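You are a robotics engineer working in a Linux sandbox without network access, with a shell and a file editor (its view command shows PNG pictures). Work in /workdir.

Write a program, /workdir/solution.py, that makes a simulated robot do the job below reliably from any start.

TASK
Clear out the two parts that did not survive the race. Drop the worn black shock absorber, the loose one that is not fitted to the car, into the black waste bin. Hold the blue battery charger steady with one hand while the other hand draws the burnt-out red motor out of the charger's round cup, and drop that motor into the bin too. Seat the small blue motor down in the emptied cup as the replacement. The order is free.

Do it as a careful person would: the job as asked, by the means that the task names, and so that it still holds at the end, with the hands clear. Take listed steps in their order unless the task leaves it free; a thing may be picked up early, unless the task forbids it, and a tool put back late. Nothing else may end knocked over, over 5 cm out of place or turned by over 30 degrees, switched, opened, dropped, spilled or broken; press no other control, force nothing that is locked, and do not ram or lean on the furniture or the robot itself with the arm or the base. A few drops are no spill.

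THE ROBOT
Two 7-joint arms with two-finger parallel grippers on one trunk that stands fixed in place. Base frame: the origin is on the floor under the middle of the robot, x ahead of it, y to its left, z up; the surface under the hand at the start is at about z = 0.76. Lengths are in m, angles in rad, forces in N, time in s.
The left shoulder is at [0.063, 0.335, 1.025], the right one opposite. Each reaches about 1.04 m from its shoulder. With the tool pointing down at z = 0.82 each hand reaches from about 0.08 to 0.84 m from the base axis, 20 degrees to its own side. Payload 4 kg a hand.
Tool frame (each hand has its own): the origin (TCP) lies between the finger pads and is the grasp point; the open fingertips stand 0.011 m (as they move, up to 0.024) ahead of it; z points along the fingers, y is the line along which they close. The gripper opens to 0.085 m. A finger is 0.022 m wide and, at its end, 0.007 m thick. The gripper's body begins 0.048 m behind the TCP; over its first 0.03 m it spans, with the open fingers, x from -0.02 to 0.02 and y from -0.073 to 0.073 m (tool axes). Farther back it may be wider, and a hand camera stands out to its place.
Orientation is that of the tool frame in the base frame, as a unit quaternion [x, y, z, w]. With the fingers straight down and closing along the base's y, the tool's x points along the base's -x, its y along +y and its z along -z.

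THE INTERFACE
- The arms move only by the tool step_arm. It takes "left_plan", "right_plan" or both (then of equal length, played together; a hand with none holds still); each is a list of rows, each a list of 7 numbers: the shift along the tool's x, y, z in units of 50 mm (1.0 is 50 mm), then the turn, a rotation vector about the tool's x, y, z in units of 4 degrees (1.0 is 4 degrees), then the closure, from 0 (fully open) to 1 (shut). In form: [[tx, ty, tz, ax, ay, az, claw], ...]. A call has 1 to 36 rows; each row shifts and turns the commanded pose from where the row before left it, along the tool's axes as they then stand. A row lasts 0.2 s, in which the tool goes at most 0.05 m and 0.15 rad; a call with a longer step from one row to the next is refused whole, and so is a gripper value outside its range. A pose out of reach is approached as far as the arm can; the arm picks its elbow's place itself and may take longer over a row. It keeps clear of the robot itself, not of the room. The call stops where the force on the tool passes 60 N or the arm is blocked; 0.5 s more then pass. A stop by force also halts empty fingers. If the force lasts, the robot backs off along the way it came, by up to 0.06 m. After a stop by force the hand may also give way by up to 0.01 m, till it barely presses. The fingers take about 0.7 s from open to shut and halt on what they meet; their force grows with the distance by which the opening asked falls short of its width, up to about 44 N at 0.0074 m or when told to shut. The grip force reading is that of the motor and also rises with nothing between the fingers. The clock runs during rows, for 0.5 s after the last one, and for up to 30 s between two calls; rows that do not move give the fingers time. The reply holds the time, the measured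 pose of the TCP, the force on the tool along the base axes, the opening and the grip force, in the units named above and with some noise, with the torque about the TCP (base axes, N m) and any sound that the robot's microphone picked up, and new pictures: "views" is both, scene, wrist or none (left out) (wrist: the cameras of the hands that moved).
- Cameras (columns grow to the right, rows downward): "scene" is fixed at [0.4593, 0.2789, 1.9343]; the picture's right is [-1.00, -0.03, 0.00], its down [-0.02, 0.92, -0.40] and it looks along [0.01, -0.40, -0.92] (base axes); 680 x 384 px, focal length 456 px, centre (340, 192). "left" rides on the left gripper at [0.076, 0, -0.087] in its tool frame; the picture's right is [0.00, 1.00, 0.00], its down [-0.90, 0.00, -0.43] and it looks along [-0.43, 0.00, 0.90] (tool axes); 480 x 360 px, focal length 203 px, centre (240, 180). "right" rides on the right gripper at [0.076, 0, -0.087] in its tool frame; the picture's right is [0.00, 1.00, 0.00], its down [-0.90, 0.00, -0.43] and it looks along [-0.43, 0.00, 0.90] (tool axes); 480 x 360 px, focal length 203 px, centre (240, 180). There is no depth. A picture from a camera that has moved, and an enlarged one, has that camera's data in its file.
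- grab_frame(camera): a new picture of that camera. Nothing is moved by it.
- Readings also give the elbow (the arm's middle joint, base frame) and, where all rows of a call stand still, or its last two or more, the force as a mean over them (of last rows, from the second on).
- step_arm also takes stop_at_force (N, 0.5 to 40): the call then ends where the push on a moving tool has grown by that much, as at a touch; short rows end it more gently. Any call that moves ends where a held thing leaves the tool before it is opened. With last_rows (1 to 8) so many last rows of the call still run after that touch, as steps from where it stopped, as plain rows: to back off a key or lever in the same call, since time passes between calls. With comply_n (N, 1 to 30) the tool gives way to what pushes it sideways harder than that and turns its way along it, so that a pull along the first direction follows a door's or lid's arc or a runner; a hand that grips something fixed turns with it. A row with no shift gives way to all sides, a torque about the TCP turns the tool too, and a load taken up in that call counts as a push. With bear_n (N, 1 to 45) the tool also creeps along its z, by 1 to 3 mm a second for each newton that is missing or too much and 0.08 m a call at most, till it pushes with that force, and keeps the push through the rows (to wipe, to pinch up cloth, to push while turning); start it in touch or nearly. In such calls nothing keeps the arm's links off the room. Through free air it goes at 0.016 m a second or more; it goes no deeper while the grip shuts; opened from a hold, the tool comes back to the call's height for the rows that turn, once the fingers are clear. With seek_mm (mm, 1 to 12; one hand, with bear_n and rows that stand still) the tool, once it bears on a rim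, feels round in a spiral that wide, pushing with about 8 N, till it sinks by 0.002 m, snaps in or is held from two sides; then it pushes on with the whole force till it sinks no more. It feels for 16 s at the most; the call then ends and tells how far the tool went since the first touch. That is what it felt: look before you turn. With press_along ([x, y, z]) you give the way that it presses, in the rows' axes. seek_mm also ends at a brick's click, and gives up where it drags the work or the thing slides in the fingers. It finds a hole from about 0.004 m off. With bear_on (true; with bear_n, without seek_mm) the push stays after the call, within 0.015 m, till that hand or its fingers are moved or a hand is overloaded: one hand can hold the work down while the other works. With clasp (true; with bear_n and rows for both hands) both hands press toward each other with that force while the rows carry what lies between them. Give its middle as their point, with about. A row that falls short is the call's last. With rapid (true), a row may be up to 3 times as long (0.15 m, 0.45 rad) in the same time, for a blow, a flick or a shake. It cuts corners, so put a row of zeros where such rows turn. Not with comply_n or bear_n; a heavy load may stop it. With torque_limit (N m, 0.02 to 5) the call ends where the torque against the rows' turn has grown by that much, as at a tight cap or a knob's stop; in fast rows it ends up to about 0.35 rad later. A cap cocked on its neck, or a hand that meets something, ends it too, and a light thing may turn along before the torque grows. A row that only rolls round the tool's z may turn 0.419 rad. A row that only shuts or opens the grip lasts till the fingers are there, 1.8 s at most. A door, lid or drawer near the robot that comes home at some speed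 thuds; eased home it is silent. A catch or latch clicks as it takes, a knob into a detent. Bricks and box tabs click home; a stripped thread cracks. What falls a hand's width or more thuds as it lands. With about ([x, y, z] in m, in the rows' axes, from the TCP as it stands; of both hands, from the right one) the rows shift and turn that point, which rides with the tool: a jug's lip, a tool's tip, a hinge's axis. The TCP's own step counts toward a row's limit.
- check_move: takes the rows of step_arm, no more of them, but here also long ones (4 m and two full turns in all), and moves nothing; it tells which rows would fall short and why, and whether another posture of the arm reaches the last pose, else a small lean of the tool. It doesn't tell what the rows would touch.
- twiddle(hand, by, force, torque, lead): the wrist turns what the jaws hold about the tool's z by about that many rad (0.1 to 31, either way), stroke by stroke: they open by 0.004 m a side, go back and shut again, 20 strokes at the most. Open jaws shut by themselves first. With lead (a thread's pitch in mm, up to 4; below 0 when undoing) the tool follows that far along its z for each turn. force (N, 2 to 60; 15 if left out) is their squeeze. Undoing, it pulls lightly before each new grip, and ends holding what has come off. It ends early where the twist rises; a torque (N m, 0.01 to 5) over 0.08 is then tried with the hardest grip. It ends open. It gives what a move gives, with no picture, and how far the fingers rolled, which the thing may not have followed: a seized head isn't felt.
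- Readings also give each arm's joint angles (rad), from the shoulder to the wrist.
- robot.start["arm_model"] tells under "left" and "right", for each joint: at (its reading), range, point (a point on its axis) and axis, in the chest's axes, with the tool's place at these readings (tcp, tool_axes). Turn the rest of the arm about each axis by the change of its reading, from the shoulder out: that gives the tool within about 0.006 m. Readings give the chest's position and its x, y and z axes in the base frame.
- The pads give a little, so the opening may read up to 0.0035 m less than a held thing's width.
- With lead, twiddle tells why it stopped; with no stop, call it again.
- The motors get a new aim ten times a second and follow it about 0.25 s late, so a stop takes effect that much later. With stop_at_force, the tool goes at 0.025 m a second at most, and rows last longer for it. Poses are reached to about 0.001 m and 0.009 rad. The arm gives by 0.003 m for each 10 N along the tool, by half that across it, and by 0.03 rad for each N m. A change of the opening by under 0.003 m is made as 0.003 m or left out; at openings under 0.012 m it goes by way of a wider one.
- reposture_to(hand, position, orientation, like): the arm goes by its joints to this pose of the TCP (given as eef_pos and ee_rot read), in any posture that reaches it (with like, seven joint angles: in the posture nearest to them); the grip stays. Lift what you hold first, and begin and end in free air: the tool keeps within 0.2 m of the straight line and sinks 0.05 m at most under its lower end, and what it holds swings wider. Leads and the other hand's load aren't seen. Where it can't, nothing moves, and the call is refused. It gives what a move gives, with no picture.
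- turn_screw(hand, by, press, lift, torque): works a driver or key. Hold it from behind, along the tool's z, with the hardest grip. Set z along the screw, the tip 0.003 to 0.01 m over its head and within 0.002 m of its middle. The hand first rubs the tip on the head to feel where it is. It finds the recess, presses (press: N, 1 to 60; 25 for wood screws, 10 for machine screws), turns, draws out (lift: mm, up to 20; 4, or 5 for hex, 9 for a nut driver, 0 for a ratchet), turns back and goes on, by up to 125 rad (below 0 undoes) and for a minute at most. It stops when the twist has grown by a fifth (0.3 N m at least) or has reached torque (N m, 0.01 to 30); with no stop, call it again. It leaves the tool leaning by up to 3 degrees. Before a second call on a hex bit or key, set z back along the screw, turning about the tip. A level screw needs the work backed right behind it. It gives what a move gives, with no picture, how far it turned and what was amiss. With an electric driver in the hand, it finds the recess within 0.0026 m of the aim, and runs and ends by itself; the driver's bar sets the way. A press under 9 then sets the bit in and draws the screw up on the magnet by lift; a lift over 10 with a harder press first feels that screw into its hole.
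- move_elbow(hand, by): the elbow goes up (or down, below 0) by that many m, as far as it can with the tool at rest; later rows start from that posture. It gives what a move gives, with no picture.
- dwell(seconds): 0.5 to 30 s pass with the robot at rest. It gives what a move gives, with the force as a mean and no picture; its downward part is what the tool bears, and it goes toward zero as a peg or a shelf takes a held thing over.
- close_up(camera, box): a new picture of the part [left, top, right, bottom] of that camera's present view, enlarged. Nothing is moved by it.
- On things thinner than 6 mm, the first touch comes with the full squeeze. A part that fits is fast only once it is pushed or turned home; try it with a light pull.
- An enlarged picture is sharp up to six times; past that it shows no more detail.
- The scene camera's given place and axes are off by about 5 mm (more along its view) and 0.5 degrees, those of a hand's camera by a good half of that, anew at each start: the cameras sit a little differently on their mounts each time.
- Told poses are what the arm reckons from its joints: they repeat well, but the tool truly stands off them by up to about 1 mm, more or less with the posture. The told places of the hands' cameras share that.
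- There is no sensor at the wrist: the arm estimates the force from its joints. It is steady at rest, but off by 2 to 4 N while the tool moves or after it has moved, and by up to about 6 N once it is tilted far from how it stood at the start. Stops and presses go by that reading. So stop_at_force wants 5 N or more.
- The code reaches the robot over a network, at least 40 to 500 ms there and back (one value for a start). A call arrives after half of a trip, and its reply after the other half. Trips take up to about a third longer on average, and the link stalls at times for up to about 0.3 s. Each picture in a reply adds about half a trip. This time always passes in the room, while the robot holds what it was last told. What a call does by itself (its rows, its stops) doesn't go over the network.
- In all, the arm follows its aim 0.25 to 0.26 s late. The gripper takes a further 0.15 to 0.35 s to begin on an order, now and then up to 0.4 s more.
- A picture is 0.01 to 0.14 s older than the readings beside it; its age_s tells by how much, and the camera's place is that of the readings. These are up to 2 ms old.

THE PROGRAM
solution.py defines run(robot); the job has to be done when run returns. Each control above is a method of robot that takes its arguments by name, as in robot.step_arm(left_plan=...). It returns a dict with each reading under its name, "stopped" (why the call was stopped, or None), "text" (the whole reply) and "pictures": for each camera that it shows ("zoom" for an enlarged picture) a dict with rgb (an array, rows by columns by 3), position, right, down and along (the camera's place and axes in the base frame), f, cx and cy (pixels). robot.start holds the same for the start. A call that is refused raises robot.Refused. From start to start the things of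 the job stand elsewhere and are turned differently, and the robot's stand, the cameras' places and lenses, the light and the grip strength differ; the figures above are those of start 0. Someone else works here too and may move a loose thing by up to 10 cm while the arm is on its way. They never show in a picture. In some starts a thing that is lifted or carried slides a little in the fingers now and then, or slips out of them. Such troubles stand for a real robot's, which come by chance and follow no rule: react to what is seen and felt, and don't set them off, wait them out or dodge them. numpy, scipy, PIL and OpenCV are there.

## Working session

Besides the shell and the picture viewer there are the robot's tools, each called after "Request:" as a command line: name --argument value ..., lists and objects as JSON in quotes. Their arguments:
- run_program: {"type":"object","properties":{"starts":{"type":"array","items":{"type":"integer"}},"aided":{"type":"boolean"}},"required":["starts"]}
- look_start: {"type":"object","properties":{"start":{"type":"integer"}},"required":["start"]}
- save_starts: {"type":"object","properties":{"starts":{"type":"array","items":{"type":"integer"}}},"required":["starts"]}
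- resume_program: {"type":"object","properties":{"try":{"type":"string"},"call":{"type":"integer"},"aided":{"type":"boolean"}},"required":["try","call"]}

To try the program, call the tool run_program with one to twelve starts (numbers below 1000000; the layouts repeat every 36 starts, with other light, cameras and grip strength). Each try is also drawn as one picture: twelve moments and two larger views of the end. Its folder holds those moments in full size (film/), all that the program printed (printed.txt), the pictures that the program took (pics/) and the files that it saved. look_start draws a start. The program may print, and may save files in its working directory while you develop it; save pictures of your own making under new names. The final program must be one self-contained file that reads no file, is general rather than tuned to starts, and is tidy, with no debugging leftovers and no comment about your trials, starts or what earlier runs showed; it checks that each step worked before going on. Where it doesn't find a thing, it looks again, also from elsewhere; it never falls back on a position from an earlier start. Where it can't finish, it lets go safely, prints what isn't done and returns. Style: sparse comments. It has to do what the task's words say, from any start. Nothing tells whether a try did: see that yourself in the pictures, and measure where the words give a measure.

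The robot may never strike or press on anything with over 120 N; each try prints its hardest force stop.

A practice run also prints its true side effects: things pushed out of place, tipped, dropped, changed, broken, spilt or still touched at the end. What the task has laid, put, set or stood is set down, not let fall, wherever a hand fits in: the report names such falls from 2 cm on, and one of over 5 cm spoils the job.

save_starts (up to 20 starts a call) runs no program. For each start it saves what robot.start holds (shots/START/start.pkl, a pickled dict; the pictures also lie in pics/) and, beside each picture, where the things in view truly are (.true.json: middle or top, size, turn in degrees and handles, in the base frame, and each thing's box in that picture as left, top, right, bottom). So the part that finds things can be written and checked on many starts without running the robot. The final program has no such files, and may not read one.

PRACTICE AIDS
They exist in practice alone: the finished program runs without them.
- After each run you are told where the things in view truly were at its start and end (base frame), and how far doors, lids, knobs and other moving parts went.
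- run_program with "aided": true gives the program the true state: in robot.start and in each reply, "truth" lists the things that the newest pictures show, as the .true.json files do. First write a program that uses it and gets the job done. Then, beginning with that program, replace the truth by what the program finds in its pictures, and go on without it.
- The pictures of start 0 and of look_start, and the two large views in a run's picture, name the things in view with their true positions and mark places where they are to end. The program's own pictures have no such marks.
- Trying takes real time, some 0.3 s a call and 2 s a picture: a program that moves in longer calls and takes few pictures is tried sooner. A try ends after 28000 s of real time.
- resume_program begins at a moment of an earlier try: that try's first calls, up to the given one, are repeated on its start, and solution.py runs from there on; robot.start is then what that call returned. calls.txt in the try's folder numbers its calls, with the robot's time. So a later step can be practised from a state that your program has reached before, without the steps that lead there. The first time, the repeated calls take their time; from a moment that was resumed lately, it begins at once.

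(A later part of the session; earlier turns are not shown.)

```bash
cd /workdir; sed -n 1265,1853p solution.py
```

```text
class Reach:
    """One way for a hand to come to a pose along its fingers."""

    def __init__(self, hand, index, position, rotation, width, trail, merit):
        self.hand, self.index, self.position, self.rotation = hand, index, position, rotation
        self.width, self.trail, self.merit = width, trail, merit
        self.ready = position - rotation[:, 2] * STAND_OFF


class Handler:
    """Takes, carries and sets down things, one at a time."""

    def __init__(self, robot):
        self.pilot = Pilot(robot)
        self.sight = Sight(self.pilot)
        self.hand = self.held = self.grasp = self.rest = None
        self.failed = []

    def reaches(self, hand, position, rotation, width, merit, solids, onward=UP * LIFT, most=40):
        """The best ways to these poses and onward from them, with the postures from the stand-off point on."""
        pilot, arm = self.pilot, self.pilot.arms[hand]
        balls = hand_balls(width)
        centres = position[:, None] + balls[:, :3] @ rotation.transpose(0, 2, 1)
        fits = np.flatnonzero((distance_to(solids, centres) - balls[:, 3] - balls[:, 4]).min(1) > 0)
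        q, index = arm.postures(position[fits], rotation[fits], (-1.0, -0.5, 0.0, 0.5, 1.0))
        good = arm.slack(q) > 0.12
        q, index = q[good], fits[index[good]]
        if not len(q):
            return []
        wide = balls[balls[:, 3] > 0.01]
        room = pilot.clearance(hand, q, solids, wide)
        score = (merit[index] + 40 * np.minimum(room, 0.03) + 2 * np.minimum(arm.slack(q), 0.45)
                 - 0.12 * np.linalg.norm(q - pilot.joints(hand), axis=1) - 0.1 * q[:, 2] ** 2)
        for reach in [reach for reach in self.failed if reach.hand == hand]:
            score -= 2 * ((np.linalg.norm(position[index] - reach.position, axis=1) < 0.02)
                          & ((rotation[index] * reach.rotation).sum((1, 2)) > 2.85))
        best = [k for k in np.argsort(-score) if room[k] > 0][:12 * most]
        if not best:
            return []
        q, index, score = q[best], index[best], score[best]
        p, r, shares = position[index], rotation[index], np.linspace(0.2, 1, 5)
        back, good = arm.follow(q, *between(p, r, p - r[:, :, 2] * STAND_OFF, r, shares))
        good &= (pilot.clearance(hand, back, solids, balls).min(1) > 0) & (arm.slack(back).min(1) > 0.08)
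        on, free = arm.follow(q, *between(p, r, p + onward, r, shares))
        good &= free & (pilot.clearance(hand, on, solids, wide).min(1) > 0) & (arm.slack(on).min(1) > 0.05)
        trail = np.concatenate([back[:, ::-1], q[:, None], on], 1)
        picks = np.flatnonzero(good)
        picks = picks[np.sort(np.unique(index[picks], return_index=True)[1])][:most]
        return [Reach(hand, index[k], p[k], r[k], width, trail[k], score[k]) for k in picks]

    def is_at(self, reach):
        p, r = self.pilot.aim[reach.hand]
        return np.linalg.norm(p - reach.ready) < 0.04 and (r * reach.rotation).sum() > 2.85

    def come_to(self, reach):
        pilot, hand = self.pilot, reach.hand
        if abs(pilot.width(hand) - reach.width) > 0.003:
            pilot.grip(hand, reach.width)
        if not self.is_at(reach) or np.abs(pilot.joints(hand) - reach.trail[0]).max() > 0.15:
            pilot.travel(hand, reach.trail[0], self.sight.solids(), reach.trail[1:])
        pilot.glide(hand, [(reach.ready, reach.rotation)])

    def close_in(self, name, plan):
        """Goes to the stand-off point of the best reach, looks from there and plans anew until the plan holds."""
        looker = None
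        for _ in range(8):
            self.sight.need(name)
            reaches = looker and plan((looker,)) or plan(HANDS)
            if not reaches and name in self.sight.glimpsed:
                self.sight.search(name)
                continue
            if not reaches:
                raise NoWay(f"no hand can get at the {NAMES[name]}")
            reach = max(reaches, key=lambda r: r.merit + 0.5 * self.is_at(r))
            holds = reach.hand == looker and self.is_at(reach)
            try:
                self.come_to(reach)
            except NoWay:
                self.failed.append(reach)
                looker = None
                continue
            if holds:
                return reach
            looker = reach.hand
            self.sight.inspect(name, looker)
        raise Trouble(f"the hand does not get to the {NAMES[name]}")

    def pinch(self, name, reach, thinnest, thickest):
        """Goes in, watching that the thing stays where it is, and grips; or else backs out."""
        pilot, hand = self.pilot, reach.hand
        for way_left in (0.04, 0.0):
            goal = reach.position - reach.rotation[:, 2] * way_left
            if self.sight.has_moved(name, hand):
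                pilot.glide(hand, [(reach.ready, reach.rotation)])
                self.sight.inspect(name, hand)
                raise Upset(f"the {NAMES[name]} was moved")
            pilot.glide(hand, [(goal, reach.rotation)], 0.02, stop_at_force=9)
            if np.linalg.norm(pilot.pose(hand)[0] - goal) > 0.005:
                break
        else:
            if thinnest < pilot.grip(hand, 0) < thickest:
                return
        self.failed.append(reach)
        self.back_out(reach)
        raise Trouble(f"the grip missed the {NAMES[name]}")

    def back_out(self, reach, rise=0.0):
        pilot, hand = self.pilot, reach.hand
        pilot.grip(hand, reach.width)
        if rise:
            pilot.shift(hand, UP * rise)
        p, r = pilot.aim[hand]
        for _ in range(2):
            if not pilot.glide(hand, [(p - r[:, 2] * STAND_OFF, r)], 0.02):
                break

    def take(self, name, reach):
        pilot, hand = self.pilot, reach.hand
        by_ends = abs(reach.rotation[:, 1] @ self.sight.known[name][1][:, 2]) > 0.9
        self.pinch(name, reach, *((0.035, 0.07) if by_ends else (0.009, 0.025) if name == "shock" else (0.031, 0.039)))
        (p, r), (base, turned) = pilot.aim[hand], self.sight.known.pop(name)
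        base, turned = (base - p) @ r, r.T @ turned
        if not by_ends:
            # The fingers draw the thing to their middle and square to them.
            base[1], turned = 0, Rotation.align_vectors([turned[:, 2] * [1, 0, 1]], [turned[:, 2]])[0].as_matrix() @ turned
        self.hand, self.held, self.rest = hand, name, r @ turned
        self.set_grasp((base, turned))
        self.failed.append(reach)
        self.check_hold(pilot.shift(hand, UP * LIFT, 0.012))
        self.failed.pop()

    def opening(self):
        return min(max(self.pilot.width(self.hand) + 0.016, 0.04), OPEN)

    def set_grasp(self, grasp):
        """Notes the held thing's pose in the tool frame."""
        along, radius = ((-0.024, 0, 0.024), 0.01) if self.held == "shock" else ((0.012, 0.035), 0.021)
        self.grasp = grasp
        self.pilot.load[self.hand] = np.array([[*(grasp[0] + grasp[1][:, 2] * s), radius, 0.002] for s in along])

    def let_go(self):
        self.pilot.load[self.hand] = np.empty((0, 5))
        self.hand = self.held = None

    def check_hold(self, stopped=None):
        pilot, hand, name = self.pilot, self.hand, self.held
        if stopped:
            pilot.stay(hand, 4)
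        if pilot.width(hand) < 0.0015:
            self.let_go()
            self.sight.lost[name] = pilot.pose(hand)[0]
            pilot.call("dwell", seconds=2)
            raise Upset(f"the {NAMES[name]} slipped out of the fingers")
        if stopped:
            raise Trouble(f"the {hand} arm was stopped: {stopped}")

    def fall_risk(self, points):
        """Cost per metre of carrying the thing here: a fall is worse from high up, on other things or near an edge."""
        sight = self.sight
        spots = np.concatenate([points[..., :2], 0 * points[..., :1] + 0.79], -1)
        crowded = ramp(distance_to([solid for solid in sight.solids(("bin",)) if solid[7] > 0.78], spots), 0.09, 0.02)
        crowded = np.maximum(crowded, ~within(TABLE, local(sight.known["bench"], points), -0.1))
        crowded = crowded + 3 * ramp(distance_to([post(lump, 0.0, 0.8) for lump in sight.lumps], spots), 0.12, 0.05)
        risk = 0.5 + (points[..., 2] - TABLE_Z) * (6 + 30 * crowded)
        if self.held == "blue":
            return risk + 50 * (sight.in_bin(points, -0.03) & (points[..., 2] > BIN_TOP))
        return np.where(sight.in_bin(points, 0.025), 0.5, risk)

    def carry(self, position, rotation, merit):
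        """Carries the held thing to one of the tool poses, low and over open bench where it can. Returns which."""
        pilot, hand, solids = self.pilot, self.hand, self.sight.solids()
        arm, random = pilot.arms[hand], pilot.random
        q, index = arm.postures(position, rotation, (-1.0, -0.5, 0.0, 0.5, 1.0))
        room = pilot.clearance(hand, q, solids) if len(q) else np.empty(0)
        good = (room > 0) & (arm.slack(q) > 0.12)
        if not good.any():
            raise NoWay(f"the {hand} hand cannot bring the {NAMES[self.held]} there")
        score = (merit[index] + 30 * np.minimum(room, 0.03) + 2 * np.minimum(arm.slack(q), 0.4))[good]
        q, index = q[good], index[good]
        p0, r0 = pilot.aim[hand]
        twist = Rotation.from_matrix(r0.T @ rotation[index]).as_rotvec()
        odds = np.exp(2 * (score - 0.5 * np.linalg.norm(twist, axis=1)))
        count = 500
        pick = random.choice(len(q), count, p=odds / odds.sum())
        p3, r3 = position[index[pick]], rotation[index[pick]]
        spread = 0.3 * np.linalg.norm((p3 - p0)[:, :2], axis=1, keepdims=True)
        p1 = p0 + (p3 - p0) * random.uniform(0, 0.9, (count, 1))
        p1[:, :2] += random.normal(size=(count, 2)) * spread * random.uniform(0, 1, (count, 1))
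        p1[:, 2] = p0[2] + random.exponential(0.03, count)
        p2 = p1.copy()
        p2[:, 2] = np.maximum(p1[:, 2], p3[:, 2])
        shares = np.sort(random.uniform(0, 1, (count, 2)))
        r1, r2 = (r0 @ Rotation.from_rotvec(twist[pick] * shares[:, k, None]).as_matrix() for k in (0, 1))
        stations = [(np.tile(p0, (count, 1)), np.tile(r0, (count, 1, 1))), (p1, r1), (p2, r2), (p3, r3)]
        legs = [between(*a, *b, np.arange(1, 15) / 14) for a, b in itertools.pairwise(stations)]
        path, turned = (np.concatenate(part, 1) for part in zip(*legs))
        trail, good = arm.follow(np.tile(pilot.joints(hand), (count, 1)), path, turned)
        room = pilot.clearance(hand, trail, solids)
        travelled = np.linalg.norm(path - p0, axis=2)
        good &= (room > np.minimum(pilot.clearance(hand, pilot.joints(hand), solids) - 0.002 + 0.2 * travelled, 0)).all(1)
        good &= arm.slack(trail[:, 3:]).min(1) > 0.06
        steps = np.linalg.norm(np.diff(path, axis=1), axis=2)
        worth = (merit[index[pick]] + 2 * np.minimum(arm.slack(trail[:, -1]), 0.4) + 20 * np.minimum(room[:, -1], 0.03)
                 + 40 * np.minimum(room + 0.3 * np.maximum(0, 0.1 - travelled), 0.025).min(1)
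                 - (steps * self.fall_risk(path[:, 1:])).sum(1) - 0.2 * np.linalg.norm(twist[pick], axis=1))
        if good.any():
            k = np.flatnonzero(good)[np.argmax(worth[good])]
            pilot.make_way(other(hand), trail[k], solids)
            self.check_hold()
            self.check_hold(pilot.glide(hand, [(p[k], r[k]) for p, r in stations[1:]], 0.035))
            return index[pick[k]]
        k = np.argmax(score - 0.2 * np.linalg.norm(q - pilot.joints(hand), axis=1))
        try:
            pilot.travel(hand, q[k], solids)
        except Trouble:
            pilot.stay(hand, 4)
            raise
        finally:
            self.check_hold()
        return index[k]

    def hover(self, position, rotation, merit):
        """Carries the held thing to just over one of these poses of its own. Returns the hand's way down to it."""
        turned = rotation @ self.grasp[1].T
        ways = self.reaches(self.hand, position - turned @ self.grasp[0], turned, self.opening(), merit,
                            self.sight.solids(), most=72)
        if not ways:
            raise NoWay(f"the {self.hand} hand cannot set the {NAMES[self.held]} down there")
        return ways[self.carry(*(np.array(part) for part in zip(*((w.position + UP * LIFT, w.rotation, w.merit) for w in ways))))]

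    def release(self, way):
        """Opens the fingers round the thing where it stands, and backs out."""
        (p, r), name = self.pilot.pose(self.hand), self.held
        self.sight.note(name, (p + r @ self.grasp[0], r @ self.grasp[1]))
        self.let_go()
        self.back_out(way)

    def put_down(self):
        """Sets the held thing on open bench that both hands reach: upright if it can, or else pointing at the robot."""
        sight, pilot = self.sight, self.pilot
        spots = np.transpose(grid(np.arange(0.3, 0.85, 0.03), np.arange(-0.45, 0.46, 0.03), [0.79]))
        levels = np.array([[sight.ground(spot + off) for off in 0.05 * heading(np.arange(8) * np.pi / 4)] for spot in spots])
        room = distance_to([solid for solid in sight.solids() if solid[7] > 0.775] + sight.cords_near(spots[0], 2), spots)
        good = (np.ptp(levels, axis=1) == 0) & (room > 0.05) & within(TABLE, local(sight.known["bench"], spots), -0.1)
        worth = (15 * np.minimum(room, 0.12) - 4 * np.linalg.norm(spots[:, :2] - [0.55, 0], axis=1)
                 - 2 * np.linalg.norm(spots - pilot.aim[self.hand][0], axis=1))
        best = [k for k in np.argsort(-worth) if good[k]][:60:2]
        rests = [(np.eye(3), 0.0, 2.0)] if self.held != "shock" else []
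        if not rests or self.rest[2, 2] < 0.3:
            rests.append((self.rest, SHOCK_RADIUS if self.held == "shock" else MOTOR_RADIUS, 0.0))
        spot, yaw, rest = grid(np.array(best, int), np.radians(np.arange(0, 360, 15)), np.arange(len(rests)))
        rotation, height, bonus = (np.array(part)[rest] for part in zip(*rests))
        rotation = turn(UP, yaw) @ rotation
        way = self.hover(np.c_[spots[spot, :2], levels[spot, 0] + height], rotation, worth[spot] + bonus - rotation[:, 0, 2])
        pilot.shift(self.hand, -UP * (LIFT + 0.006), 0.015, stop_at_force=6)
        self.check_hold()
        self.release(way)


class Job(Handler):
    """The task's three steps."""

    def drop_poses(self):
        azimuth, tilt, roll, inward = grid(np.radians(np.arange(-180, 180, 15)), np.radians(np.arange(0, 91, 15)),
                                           [0, np.pi], [0, 0.025, 0.05])
        position = np.r_[self.sight.known["bin"][0][:2], BIN_TOP + 0.07] - heading(azimuth) * inward[:, None]
        return position, leaning(azimuth, tilt, roll), -25 * inward - 3 * np.maximum(tilt - 0.15, 0)

    def bin_merit(self, hand):
        """How well this hand gets over the bin; minus infinity if it does not."""
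        position, rotation, merit = self.drop_poses()
        q, index = self.pilot.arms[hand].postures(position, rotation, (0.0,))
        if not len(q):
            return -np.inf
        good = (self.pilot.arms[hand].slack(q) > 0.15) & (self.pilot.clearance(hand, q, self.sight.solids(), both=False) > 0.005)
< truncated lines 276-282 >
...z = grid(np.arange(-0.04, 0.041, 0.01), np.arange(-0.04, 0.041, 0.01), np.arange(lowest, p[2], 0.02))
        goals = np.c_[pose[0][0] + dx, pose[0][1] + dy, z]
        trail, good = arm.follow(np.tile(pilot.joints(hand), (len(z), 1)), *between(p, r, goals, r, np.arange(1, 11) / 10))
        solids = self.sight.solids(("bin",)) + bin_wall_solids(pose)
        room = np.minimum(pilot.clearance(hand, trail, solids, both=True).min(1),
                          pilot.clearance(hand, trail, solids, hand_balls(self.opening())).min(1))
        good &= (room > 0) & (arm.slack(trail).min(1) > 0.05)
        if good.any():
            cost = z + 1.2 * np.hypot(dx, dy) - 5 * np.minimum(room, 0.012)
            self.check_hold(pilot.glide(hand, [(goals[good][np.argmin(cost[good])], r)]))

    def throw_away(self):
        pilot, sight, hand = self.pilot, self.sight, self.hand
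        sight.follow_bin("scene")
        for _ in range(4):
            self.carry(*self.drop_poses())
            sure = sight.follow_bin(hand)
            if not sure:
                sight.follow_bin("scene")
            if sight.in_bin(pilot.pose(hand)[0], 0.055):
                break
        else:
            raise Trouble("the hand does not get over the bin")
        above = pilot.aim[hand]
        try:
            self.lower_into_bin(BIN_TOP - 0.01 if not sure else 0.95 if self.held == "shock" else 0.85)
            pilot.grip(hand, self.opening())
            self.let_go()
            pilot.stay(hand, 2)
        finally:
            pilot.glide(hand, [above])
        if pilot.grip(hand, 0) > 0.003:
            raise Trouble("something is still between the fingers")

    def grip_reaches(self, name, hand, styles=None, most=40):
        """Ways to grip a loose thing; styles, if given, holds the merit of each usable style of grip on a motor."""
        sight, pose = self.sight, self.sight.known[name]
        others = sight.solids((name,))
        if name == "shock":
            grips = [(*shock_grips(pose, (-0.008, -0.004, 0.002), others), (0.036, 0.046, 0.056), 2 * SHOCK_RADIUS),
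                     (*shock_grips(pose, (-0.012, -0.002, 0.008), others), (0.03,), 2 * SHOCK_RADIUS)]
        else:
            position, rotation, style, merit = motor_grips(pose)
            merit = merit - 1.2 * np.abs(np.arccos(np.clip(-rotation[:, 2, 2], -1, 1)) - 0.35) - 0.3 * camera_under(rotation)
            if styles is not None:
                merit = merit + [styles.get(s, -np.inf) for s in style]
            grips = [(position, rotation, merit - loss, (width,), 2 * MOTOR_RADIUS) for width, loss in ((0.06, 0), (0.048, 0.6))]
        if styles is None and abs(pose[1][2, 2]) < 0.2:
            grips.append((*end_grips(name, pose, others), (OPEN,), 0.06))
        cords = sight.cords_near(pose[0], 0.08)
        for solids in [sight.solids() + cords] + [sight.solids()] * bool(cords):
            for position, rotation, merit, widths, shut in grips:
                found = []
                for width in widths:
                    free = np.isfinite(merit) & (closing_room(position, rotation, width, shut, others) > 0)
                    found += self.reaches(hand, position[free], rotation[free], width, merit[free], solids, most=most)
                if found:
                    return found
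        return []

    def waste_reaches(self, name, hands, most=20):
        found = []
        for hand in hands:
            merit = self.bin_merit(hand)
            for reach in self.grip_reaches(name, hand, most=most) if np.isfinite(merit) else []:
                reach.merit += merit
                found.append(reach)
        return found

    def push_reaches(self, hands):
        """Ways for shut fingers to get behind the shock absorber where it lies along the pit board's edge."""
        sight = self.sight
        if not sight.board_edge():
            return []
        out, push = sight.board_edge()
        along = unit(push)
        if any(sight.cords_near(sight.known["shock"][0] + push * share, 0.03) for share in np.linspace(0.3, 1.1, 15)):
            return []
        tilt, cant, aside = grid(np.radians(np.arange(0, 46, 5)), [0, 0.12, 0.24], [0.004, 0.006])
        rotation = turn(np.cross(UP, out), cant) @ leaning(np.arctan2(along[1], along[0]) + 0 * tilt, -tilt)
        position = sight.known["shock"][0] + out * aside[:, None] - along * 0.05 - rotation[:, :, 2] * tip_reach(0)
        position[:, 2] = PLATE_Z + 0.001 + tip_drop(rotation, 0.004)
        solids = [solid for solid in sight.solids() if solid[7] != BOARD_Z]
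        return [reach for hand in hands for reach in
                self.reaches(hand, position, rotation, 0.0, -tilt - 2 * cant - 100 * aside, solids, along * PUSH)]

    def push_out(self):
        """Slides the shock absorber along the pit board's edge, stroke by stroke, till it lies free."""
        pilot, sight = self.pilot, self.sight
        for _ in range(5):
            if not sight.board_edge():
                return
            reach = self.close_in("shock", self.push_reaches)
            hand, push = reach.hand, sight.board_edge()[1]
            pilot.glide(hand, [(reach.position, reach.rotation)], 0.02, stop_at_force=9)
            if np.linalg.norm(pilot.pose(hand)[0] - reach.position) < 0.004:
                pilot.shift(hand, unit(push) * min(np.linalg.norm(push) + 0.009, PUSH), 0.01, stop_at_force=15)
            else:
                self.failed.append(reach)
            self.back_out(reach)
            sight.inspect("shock", hand)

    def pick_up(self, name, plan):
        """Takes a loose thing by one of the planned grips; if there is none, it is first moved to a better place."""
        def any_grip(hands):
            return [reach for hand in hands for reach in self.grip_reaches(name, hand)]

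        try:
            reach = self.close_in(name, plan)
        except NoWay:
            if name == "shock" and self.sight.board_edge() and not any_grip(HANDS):
                self.push_out()
            else:
                self.take(name, self.close_in(name, any_grip))
                self.put_down()
            reach = self.close_in(name, plan)
        self.take(name, reach)

    def hold_reaches(self, hand):
        """Pinches on the walls of the charger's battery tray, with the fingertips just over its deck."""
        charger = self.sight.known["charger"]
        spots = [(-0.0735, 0.038, np.pi / 2), (0.0735, 0.04, np.pi / 2)]
        spots += [(x, y, 0.0) for x in (-0.052, -0.025, 0.0, 0.03) for y in (0.0665, 0.0095)]
        spot, tilt, roll = grid(np.arange(len(spots)), np.radians(np.arange(-65, 66, 5)), [0, np.pi])
        spots = np.array(spots)[spot]
        rotation = leaning(yaw_of(charger) + spots[:, 2], tilt, roll)
        position = np.c_[placed(charger, spots[:, :2]), DECK_Z + 0.002 + tip_drop(rotation, 0)]
        position[:, :2] -= rotation[:, :2, 2] * (tip_reach(0) - 0.004)
        merit = -np.abs(tilt) - 0.3 * camera_under(rotation) + 6 * np.linalg.norm(spots[:, :2] - CUP, axis=1)
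        return self.reaches(hand, position, rotation, 0.022, merit, self.sight.solids(), 0 * UP, 60)

    def paired_holds(self, hands):
        """Holds on the charger that leave the other hand room to draw the red motor."""
        self.sight.need("red")
        pilot, found = self.pilot, []
        for hand in hands:
            draws = self.grip_reaches("red", other(hand), most=150)
            if not draws:
                continue
            merits = np.array([draw.merit for draw in draws]) + max(self.bin_merit(other(hand)), -5)
            trails = np.vstack([draw.trail[[0, 5, -1]] for draw in draws])
            centres, radii, _ = pilot.arms[other(hand)].body(trails, hand_balls(0.06))
            for hold in self.hold_reaches(hand):
                body, body_radii, _ = pilot.arms[hand].body(hold.trail[-1], hand_balls(0.003))
                gap = gap_between(centres, radii, body[0], body_radii).reshape(-1, 3).min(1)
                if gap.max() > 0.022:
                    hold.merit += (merits + 40 * np.minimum(gap, 0.06))[gap > 0.022].max()
                    found.append(hold)
        return found

    def draw_red(self):
        pilot = self.pilot
        hold = self.close_in("charger", self.paired_holds)
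        self.pinch("charger", hold, 0.001, 0.008)
        try:
            pilot.bear(hold.hand, 14, bear_on=True)
            pilot.busy = hold.hand
            self.take("red", self.close_in("red", lambda _: self.grip_reaches("red", other(hold.hand))))
        except NoWay:
            self.failed.append(hold)
            raise
        finally:
            pilot.busy = None
            self.back_out(hold, 0.008)

    def discard(self, name):
        sight = self.sight
        last = sight.lost.get(name)
        if last is not None and sight.in_bin(last, 0.035) and last[2] > 0.84:
            del sight.lost[name]
            return
        sight.need(name)
        if sight.in_bin(sight.known[name][0], 0.02):
            del sight.known[name]
            return
        if name == "red" and np.linalg.norm(sight.known[name][0] - sight.cup()) < 0.025:
            self.draw_red()
        else:
            self.pick_up(name, lambda hands: self.waste_reaches(name, hands))
        self.throw_away()

    def blue_reaches(self, hands):
        """Grips on the blue motor with which the hand also gets down to the cup."""
        position, rotation, style, merit = motor_grips(upright(*self.sight.cup()))
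        merit -= 3 * np.maximum(np.arccos(np.clip(-rotation[:, 2, 2], -1, 1)) - 0.6, 0)
        found = []
        for hand in hands:
            seats = self.reaches(hand, position, rotation, 0.052, merit, self.sight.solids(("blue",)), most=2000)
            styles = {style[seat.index]: 0.5 * seat.merit for seat in reversed(seats)}
            found += self.grip_reaches("blue", hand, styles)
        return found

    def lower_into_cup(self):
        """Lines the held motor up with the cup by sight and lowers it by feel. True if it got to the cup's floor."""
        pilot, sight, hand = self.pilot, self.sight, self.hand

        def over_cup(gap):
            r = pilot.aim[hand][1]
            r = pointing(r @ self.grasp[1][:, 2]).T @ r
            return sight.cup() + UP * gap - r @ self.grasp[0], r

        def height():
            p, r = pilot.pose(hand)
            return (p + r @ self.grasp[0])[2] - CUP_FLOOR_Z

        view = sight.look(hand)
        self.set_grasp(sight.in_hand(hand, "blue", self.grasp, view))
        if view.likeness("charger", sight.known["charger"])[1] < 0.25 or not sight.detect("charger", hand, view):
            sight.follow_charger()
        if np.linalg.norm(over_cup(LIFT)[0] - pilot.aim[hand][0]) > 0.025:
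            return False
        self.check_hold(pilot.glide(hand, [over_cup(0.045)], 0.015))
        pilot.shift(hand, -UP * 0.055, 0.01, stop_at_force=8)
        if height() > 0.003:
            pilot.bear(hand, 10)
        if height() > 0.007:
            pilot.bear(hand, 10, seek_mm=7)
        self.check_hold()
        if height() < 0.007:
            return True
        self.check_hold(pilot.glide(hand, [(pilot.aim[hand][0] + UP * 0.02, pilot.aim[hand][1]), over_cup(LIFT)], 0.015))
        return False

    def seat_blue(self):
        sight = self.sight
        sight.need("blue")
        if not sight.in_cup("blue"):
            if sight.known["blue"][1][2, 2] < 0.9:
                sight.search("charger")  # a sideways grip hides the cup from the hand's camera later on
            self.pick_up("blue", self.blue_reaches)
            yaws = np.radians(np.arange(0, 360, 5))
            for _ in range(4):
                way = self.hover(np.tile(sight.cup(), (len(yaws), 1)), turn(UP, yaws), 0 * yaws)
                if self.lower_into_cup():
                    break
                self.failed.append(way)
            else:
                raise Trouble("the blue motor does not go into the cup")
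            self.release(way)
            view = sight.look(way.hand)
            sight.detect("charger", way.hand, view)
            if not (sight.detect("blue", way.hand, view) and sight.in_cup("blue")):
                sight.search("blue")
        if not sight.in_cup("blue"):
            raise Trouble("the blue motor is not down in the cup")

    def cup_is_free(self):
        sight = self.sight
        place = sight.known["red"][0] if "red" in sight.known else sight.lost.get("red")
        return place is None or np.linalg.norm((place - sight.cup())[:2]) > 0.06

    def free_hands(self):
        """Sets down what is still held; failing that, lowers it till it touches something."""
        try:
            if self.held:
                self.put_down()
        except Trouble:
            if self.held:
                hand, name = self.hand, self.held
                self.pilot.shift(hand, -UP * 0.35, 0.02, stop_at_force=6)
                self.pilot.grip(hand, 0.06)
                self.let_go()
                self.sight.lost[name] = self.pilot.pose(hand)[0] * [1, 1, 0]
                self.pilot.shift(hand, UP * 0.1)

    def work(self, undone):
        """Does the steps in undone, which maps each to the reason why it is not done yet."""
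        sight = self.sight
        sight.orient()
        sight.need("charger")
        with contextlib.suppress(Missing):
            sight.need("blue")  # so that the arms keep clear of it
        sight.note("red", upright(*sight.cup()))
        queue, setbacks = list(undone), dict.fromkeys(undone, 0.0)
        while queue:
            name = queue.pop(0)
            try:
                if name != "blue":
                    self.discard(name)
                elif self.cup_is_free():
                    self.seat_blue()
                else:
                    raise Trouble("the cup is not empty")
                del undone[name]
            except Exception as trouble:
                undone[name] = str(trouble)
                self.free_hands()
                if isinstance(trouble, NoWay) and not sight.in_cup(name):
                    sight.forget(name)
                setbacks[name] += {Upset: 0.5, Missing: 2}.get(type(trouble), 1)
                if setbacks[name] < 4:
                    queue.insert(0 if isinstance(trouble, Upset) else len(queue), name)


def run(robot):
    job = Job(robot)
    undone = dict.fromkeys(("red", "shock", "blue"), "it was not begun")
    try:
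        job.work(undone)
        for hand in HANDS:
            if job.pilot.pose(hand)[0][2] < 1.15:
                job.pilot.park(hand, job.sight.solids())
    except Exception as trouble:
        print(f"Stopped: {trouble}.")
    for name, reason in undone.items():
        print(f"Not done: the {NAMES[name]} is not in the {'cup' if name == 'blue' else 'bin'} ({reason}).")
    if not undone:
        print("Done: the shock absorber and the red motor are in the bin, and the blue motor is in the cup.")
```

```bash
cd /workdir/runs; cat 035_start46803/calls.txt | tr '\n' ';' ; echo; ls 035_start46803/pics/*.png | xargs -n1 basename | tr '\n' ' '
```

```text
1 0.1 s grab_frame;2 0.2 s grab_frame;3 0.7 s grab_frame;4 6.5 s step_arm;5 12.0 s reposture_to;6 12.1 s grab_frame;7 12.5 s close_up;8 15.7 s reposture_to;9 15.8 s grab_frame;10 16.1 s close_up;11 20.6 s step_arm;12 23.2 s reposture_to;13 24.0 s step_arm;14 24.1 s grab_frame;15 24.2 s close_up;16 27.1 s step_arm;17 27.1 s grab_frame;18 29.2 s step_arm;19 29.2 s grab_frame;20 31.6 s step_arm;21 32.8 s step_arm;22 34.2 s step_arm;23 36.4 s step_arm;24 39.5 s reposture_to;25 40.2 s step_arm;26 40.3 s grab_frame;27 40.5 s close_up;28 42.6 s step_arm;29 42.7 s grab_frame;30 44.7 s step_arm;31 44.8 s grab_frame;32 47.0 s step_arm;33 48.9 s step_arm;34 50.9 s step_arm;35 53.0 s step_arm;36 54.4 s step_arm;37 55.9 s step_arm;38 56.0 s grab_frame;39 61.8 s step_arm;40 61.9 s grab_frame;41 65.4 s step_arm;42 66.8 s step_arm;43 67.8 s step_arm;44 70.5 s step_arm;45 72.1 s step_arm;46 73.3 s step_arm;47 76.2 s reposture_to;48 76.2 s grab_frame;49 76.7 s close_up;50 80.6 s step_arm;51 83.6 s reposture_to;52 86.0 s reposture_to;53 86.8 s step_arm;54 86.9 s grab_frame;55 87.0 s close_up;56 89.9 s step_arm;57 90.8 s step_arm;58 90.9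 s grab_frame;59 93.0 s step_arm;60 93.1 s grab_frame;61 95.3 s step_arm;62 96.7 s step_arm;63 98.7 s step_arm;64 98.8 s grab_frame;65 106.4 s step_arm;66 106.4 s grab_frame;67 109.1 s step_arm;68 110.4 s step_arm;69 111.4 s step_arm;70 113.4 s step_arm;71 114.8 s step_arm;72 123.4 s step_arm;73 125.0 s reposture_to;74 125.9 s step_arm;75 126.0 s grab_frame;76 126.1 s close_up;77 131.2 s step_arm;78 131.3 s grab_frame;79 133.3 s step_arm;80 133.4 s grab_frame;81 135.7 s step_arm;82 137.0 s step_arm;83 138.8 s step_arm;84 140.2 s step_arm;85 142.8 s dwell;86 142.8 s grab_frame;87 144.6 s reposture_to;88 144.7 s grab_frame;89 145.0 s close_up;90 153.3 s step_arm;91 155.4 s reposture_to;92 156.2 s step_arm;93 156.3 s grab_frame;94 156.4 s close_up;95 161.1 s step_arm;96 161.2 s grab_frame;97 163.2 s step_arm;98 163.3 s grab_frame;99 165.6 s step_arm;100 167.4 s step_arm;101 169.1 s step_arm;102 170.4 s step_arm;103 173.0 s dwell;104 173.1 s grab_frame;105 175.4 s reposture_to;106 175.5 s grab_frame;107 175.8 s close_up;108 183.7 s step_arm;109 187.1 s reposture_to;110 187.8 s step_arm;111 187.9 s grab_frame;112 188.1 s close_up;113 192.5 s step_arm;114 192.6 s grab_frame;115 194.8 s step_arm;116 194.9 s grab_frame;117 197.1 s step_arm;118 199.0 s step_arm;119 200.9 s step_arm;120 204.9 s step_arm;121 205.0 s grab_frame;122 205.1 s close_up;123 205.6 s close_up;124 206.6 s step_arm;125 209.5 s step_arm;126 210.7 s step_arm;127 212.3 s step_arm;128 212.3 s grab_frame;129 212.5 s close_up;130 212.7 s close_up;131 215.5 s reposture_to;132 217.9 s reposture_to;
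000_left.png 000_right.png 000_scene.png 001_scene.png 002_left.png 003_right.png 008_left.png 009_zoom.png 011_left.png 012_zoom.png 017_left.png 018_zoom.png 021_left.png 023_left.png 032_right.png 033_zoom.png 035_right.png 038_right.png 047_scene.png 050_right.png 060_left.png 061_zoom.png 068_right.png 069_zoom.png 072_right.png 075_right.png 080_scene.png 083_right.png 094_left.png 095_zoom.png 098_left.png 100_left.png 107_scene.png 109_left.png 110_zoom.png 115_left.png 116_zoom.png 118_left.png 121_left.png 128_scene.png 130_left.png 131_zoom.png 136_left.png 137_zoom.png 139_left.png 142_left.png 147_left.png 148_zoom.png 150_zoom.png 155_left.png 156_zoom.png 157_zoom.png 
```

```bash
cd /workdir/runs; for d in 035_*; do echo $d dwell=$(grep -c dwell $d/calls.txt) calls=$(wc -l < $d/calls.txt); done
cat > /workdir/dev/binviews.py <<'E'
"""Montage of the pictures of a run in which a hand camera is high over the bin, plus the last scene picture."""
import sys, glob, json, numpy as np
from PIL import Image, ImageDraw
rows=[]
for d in sys.argv[2:]:
    ims=[]
    for f in sorted(glob.glob(d+'/pics/*.png')):
        if 'zoom' in f or '000_' in f: continue
        ims.append(f)
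    rows.append((d,ims))
for d,ims in rows:
    W=6; H=(len(ims)+W-1)//W
    sheet=Image.new('RGB',(W*320,H*240))
    for i,f in enumerate(ims):
        im=Image.open(f).convert('RGB'); im.thumbnail((320,240))
        ImageDraw.Draw(im).text((3,3),f.split('/')[-1],fill=(255,255,0))
        sheet.paste(im,((i%W)*320,(i//W)*240))
    sheet.save(sys.argv[1]+'_'+d.split('start')[-1]+'.png')
E
python /workdir/dev/binviews.py /workdir/v/all 035_start46803 035_start122424 035_start133227 035_start79212; cat 035_start46803/pics/083_right.json
```

```text
035_start100818 dwell=0 calls=106
035_start111621 dwell=0 calls=100
035_start122424 dwell=0 calls=94
035_start133227 dwell=0 calls=98
035_start144030 dwell=0 calls=97
035_start154833 dwell=0 calls=104
035_start36000 dwell=0 calls=98
035_start46803 dwell=2 calls=132
035_start57606 dwell=2 calls=145
035_start68409 dwell=0 calls=99
035_start79212 dwell=0 calls=90
035_start90015 dwell=0 calls=114
{"position": [0.3311, -0.1058, 1.1868], "right": [0.7089, -0.7053, 0.001], "down": [-0.6363, -0.6389, 0.4322], "along": [-0.3041, -0.3071, -0.9018], "f": 202.8, "cx": 240.0, "cy": 180.0, "age_s": 0.028}
```

View /workdir/v/all_46803.png

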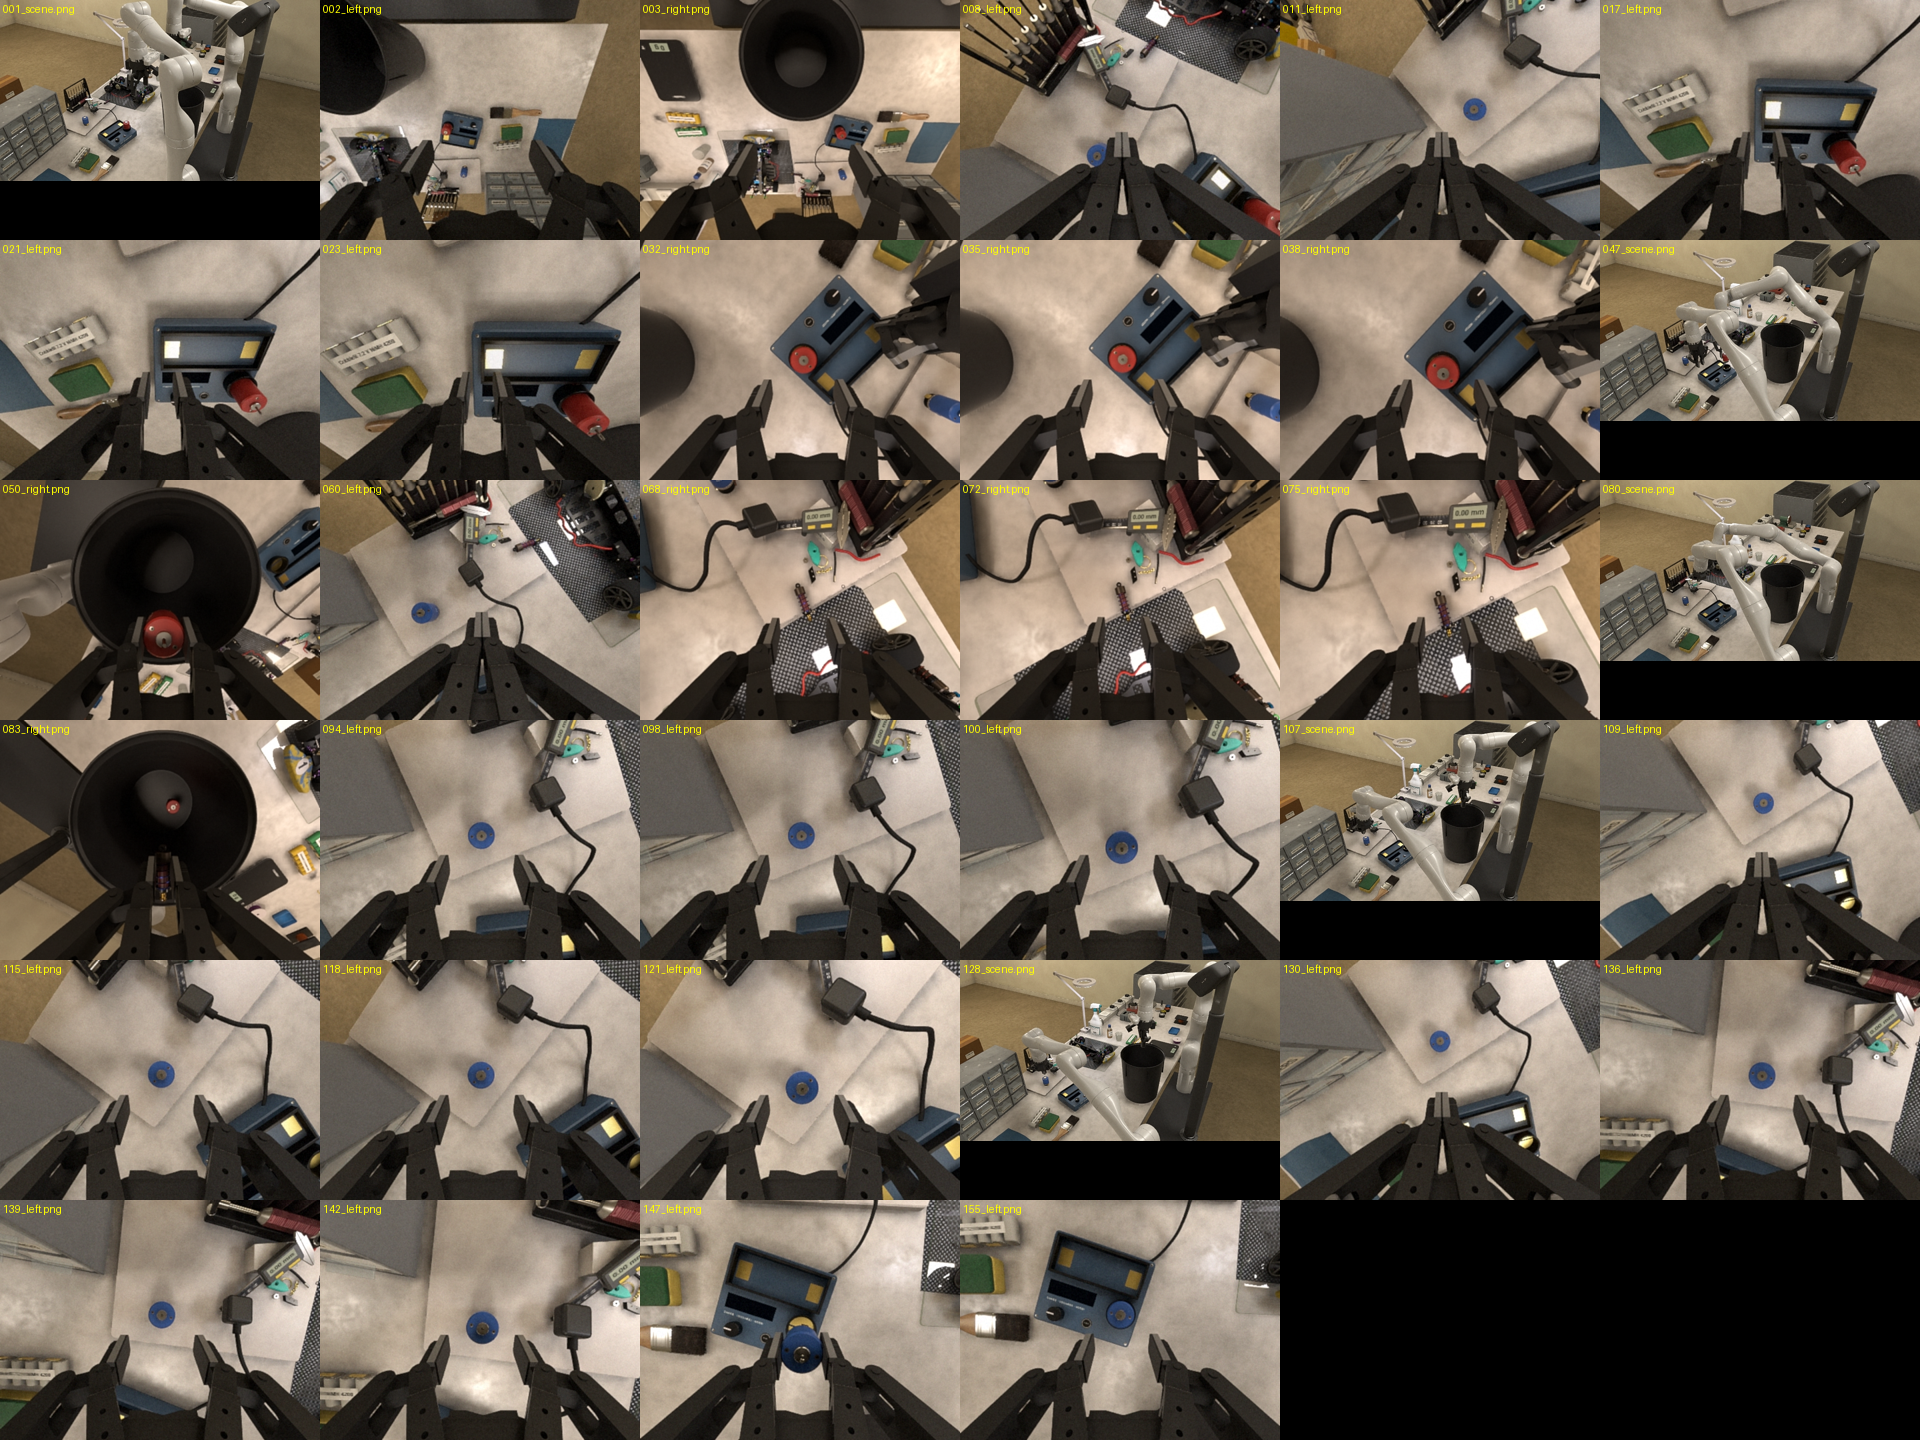

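```bash
cd /workdir/runs; cat > /workdir/dev/binviews.py <<'E'
"""Per run: the hand pictures taken over the bin (those after a scene picture with the camera above 1.08 m) and the end."""
import sys, glob, json, numpy as np
from PIL import Image, ImageDraw
rows=[]
for d in sys.argv[2:]:
    fs=[f for f in sorted(glob.glob(d+'/pics/*.png')) if 'zoom' not in f]
    ims=[]
    for a,f in zip(fs[5:],fs[6:]):
        if 'scene' in a and 'scene' not in f:
            im=np.asarray(Image.open(f).convert('L'))
            if (im[:240,120:360]<45).mean()>0.45: ims.append(f)
    hand=[f for f in fs if 'scene' not in f]
    rows.append((d,ims[-3:]+[hand[-1]]))
W=4
sheet=Image.new('RGB',(W*400,len(rows)*300))
for j,(d,ims) in enumerate(rows):
    for i,f in enumerate(ims):
        im=Image.open(f).convert('RGB'); im=im.point(lambda v:int(255*(v/255)**0.65)).resize((400,300))
        ImageDraw.Draw(im).text((3,3),d.split('start')[-1]+' '+f.split('/')[-1],fill=(255,255,0))
        sheet.paste(im,(i*400,j*300))
sheet.save(sys.argv[1])
E
python /workdir/dev/binviews.py /workdir/v/bin035.png 035_start122424 035_start133227 035_start79212 035_start57606
```

```text
(no output)
```

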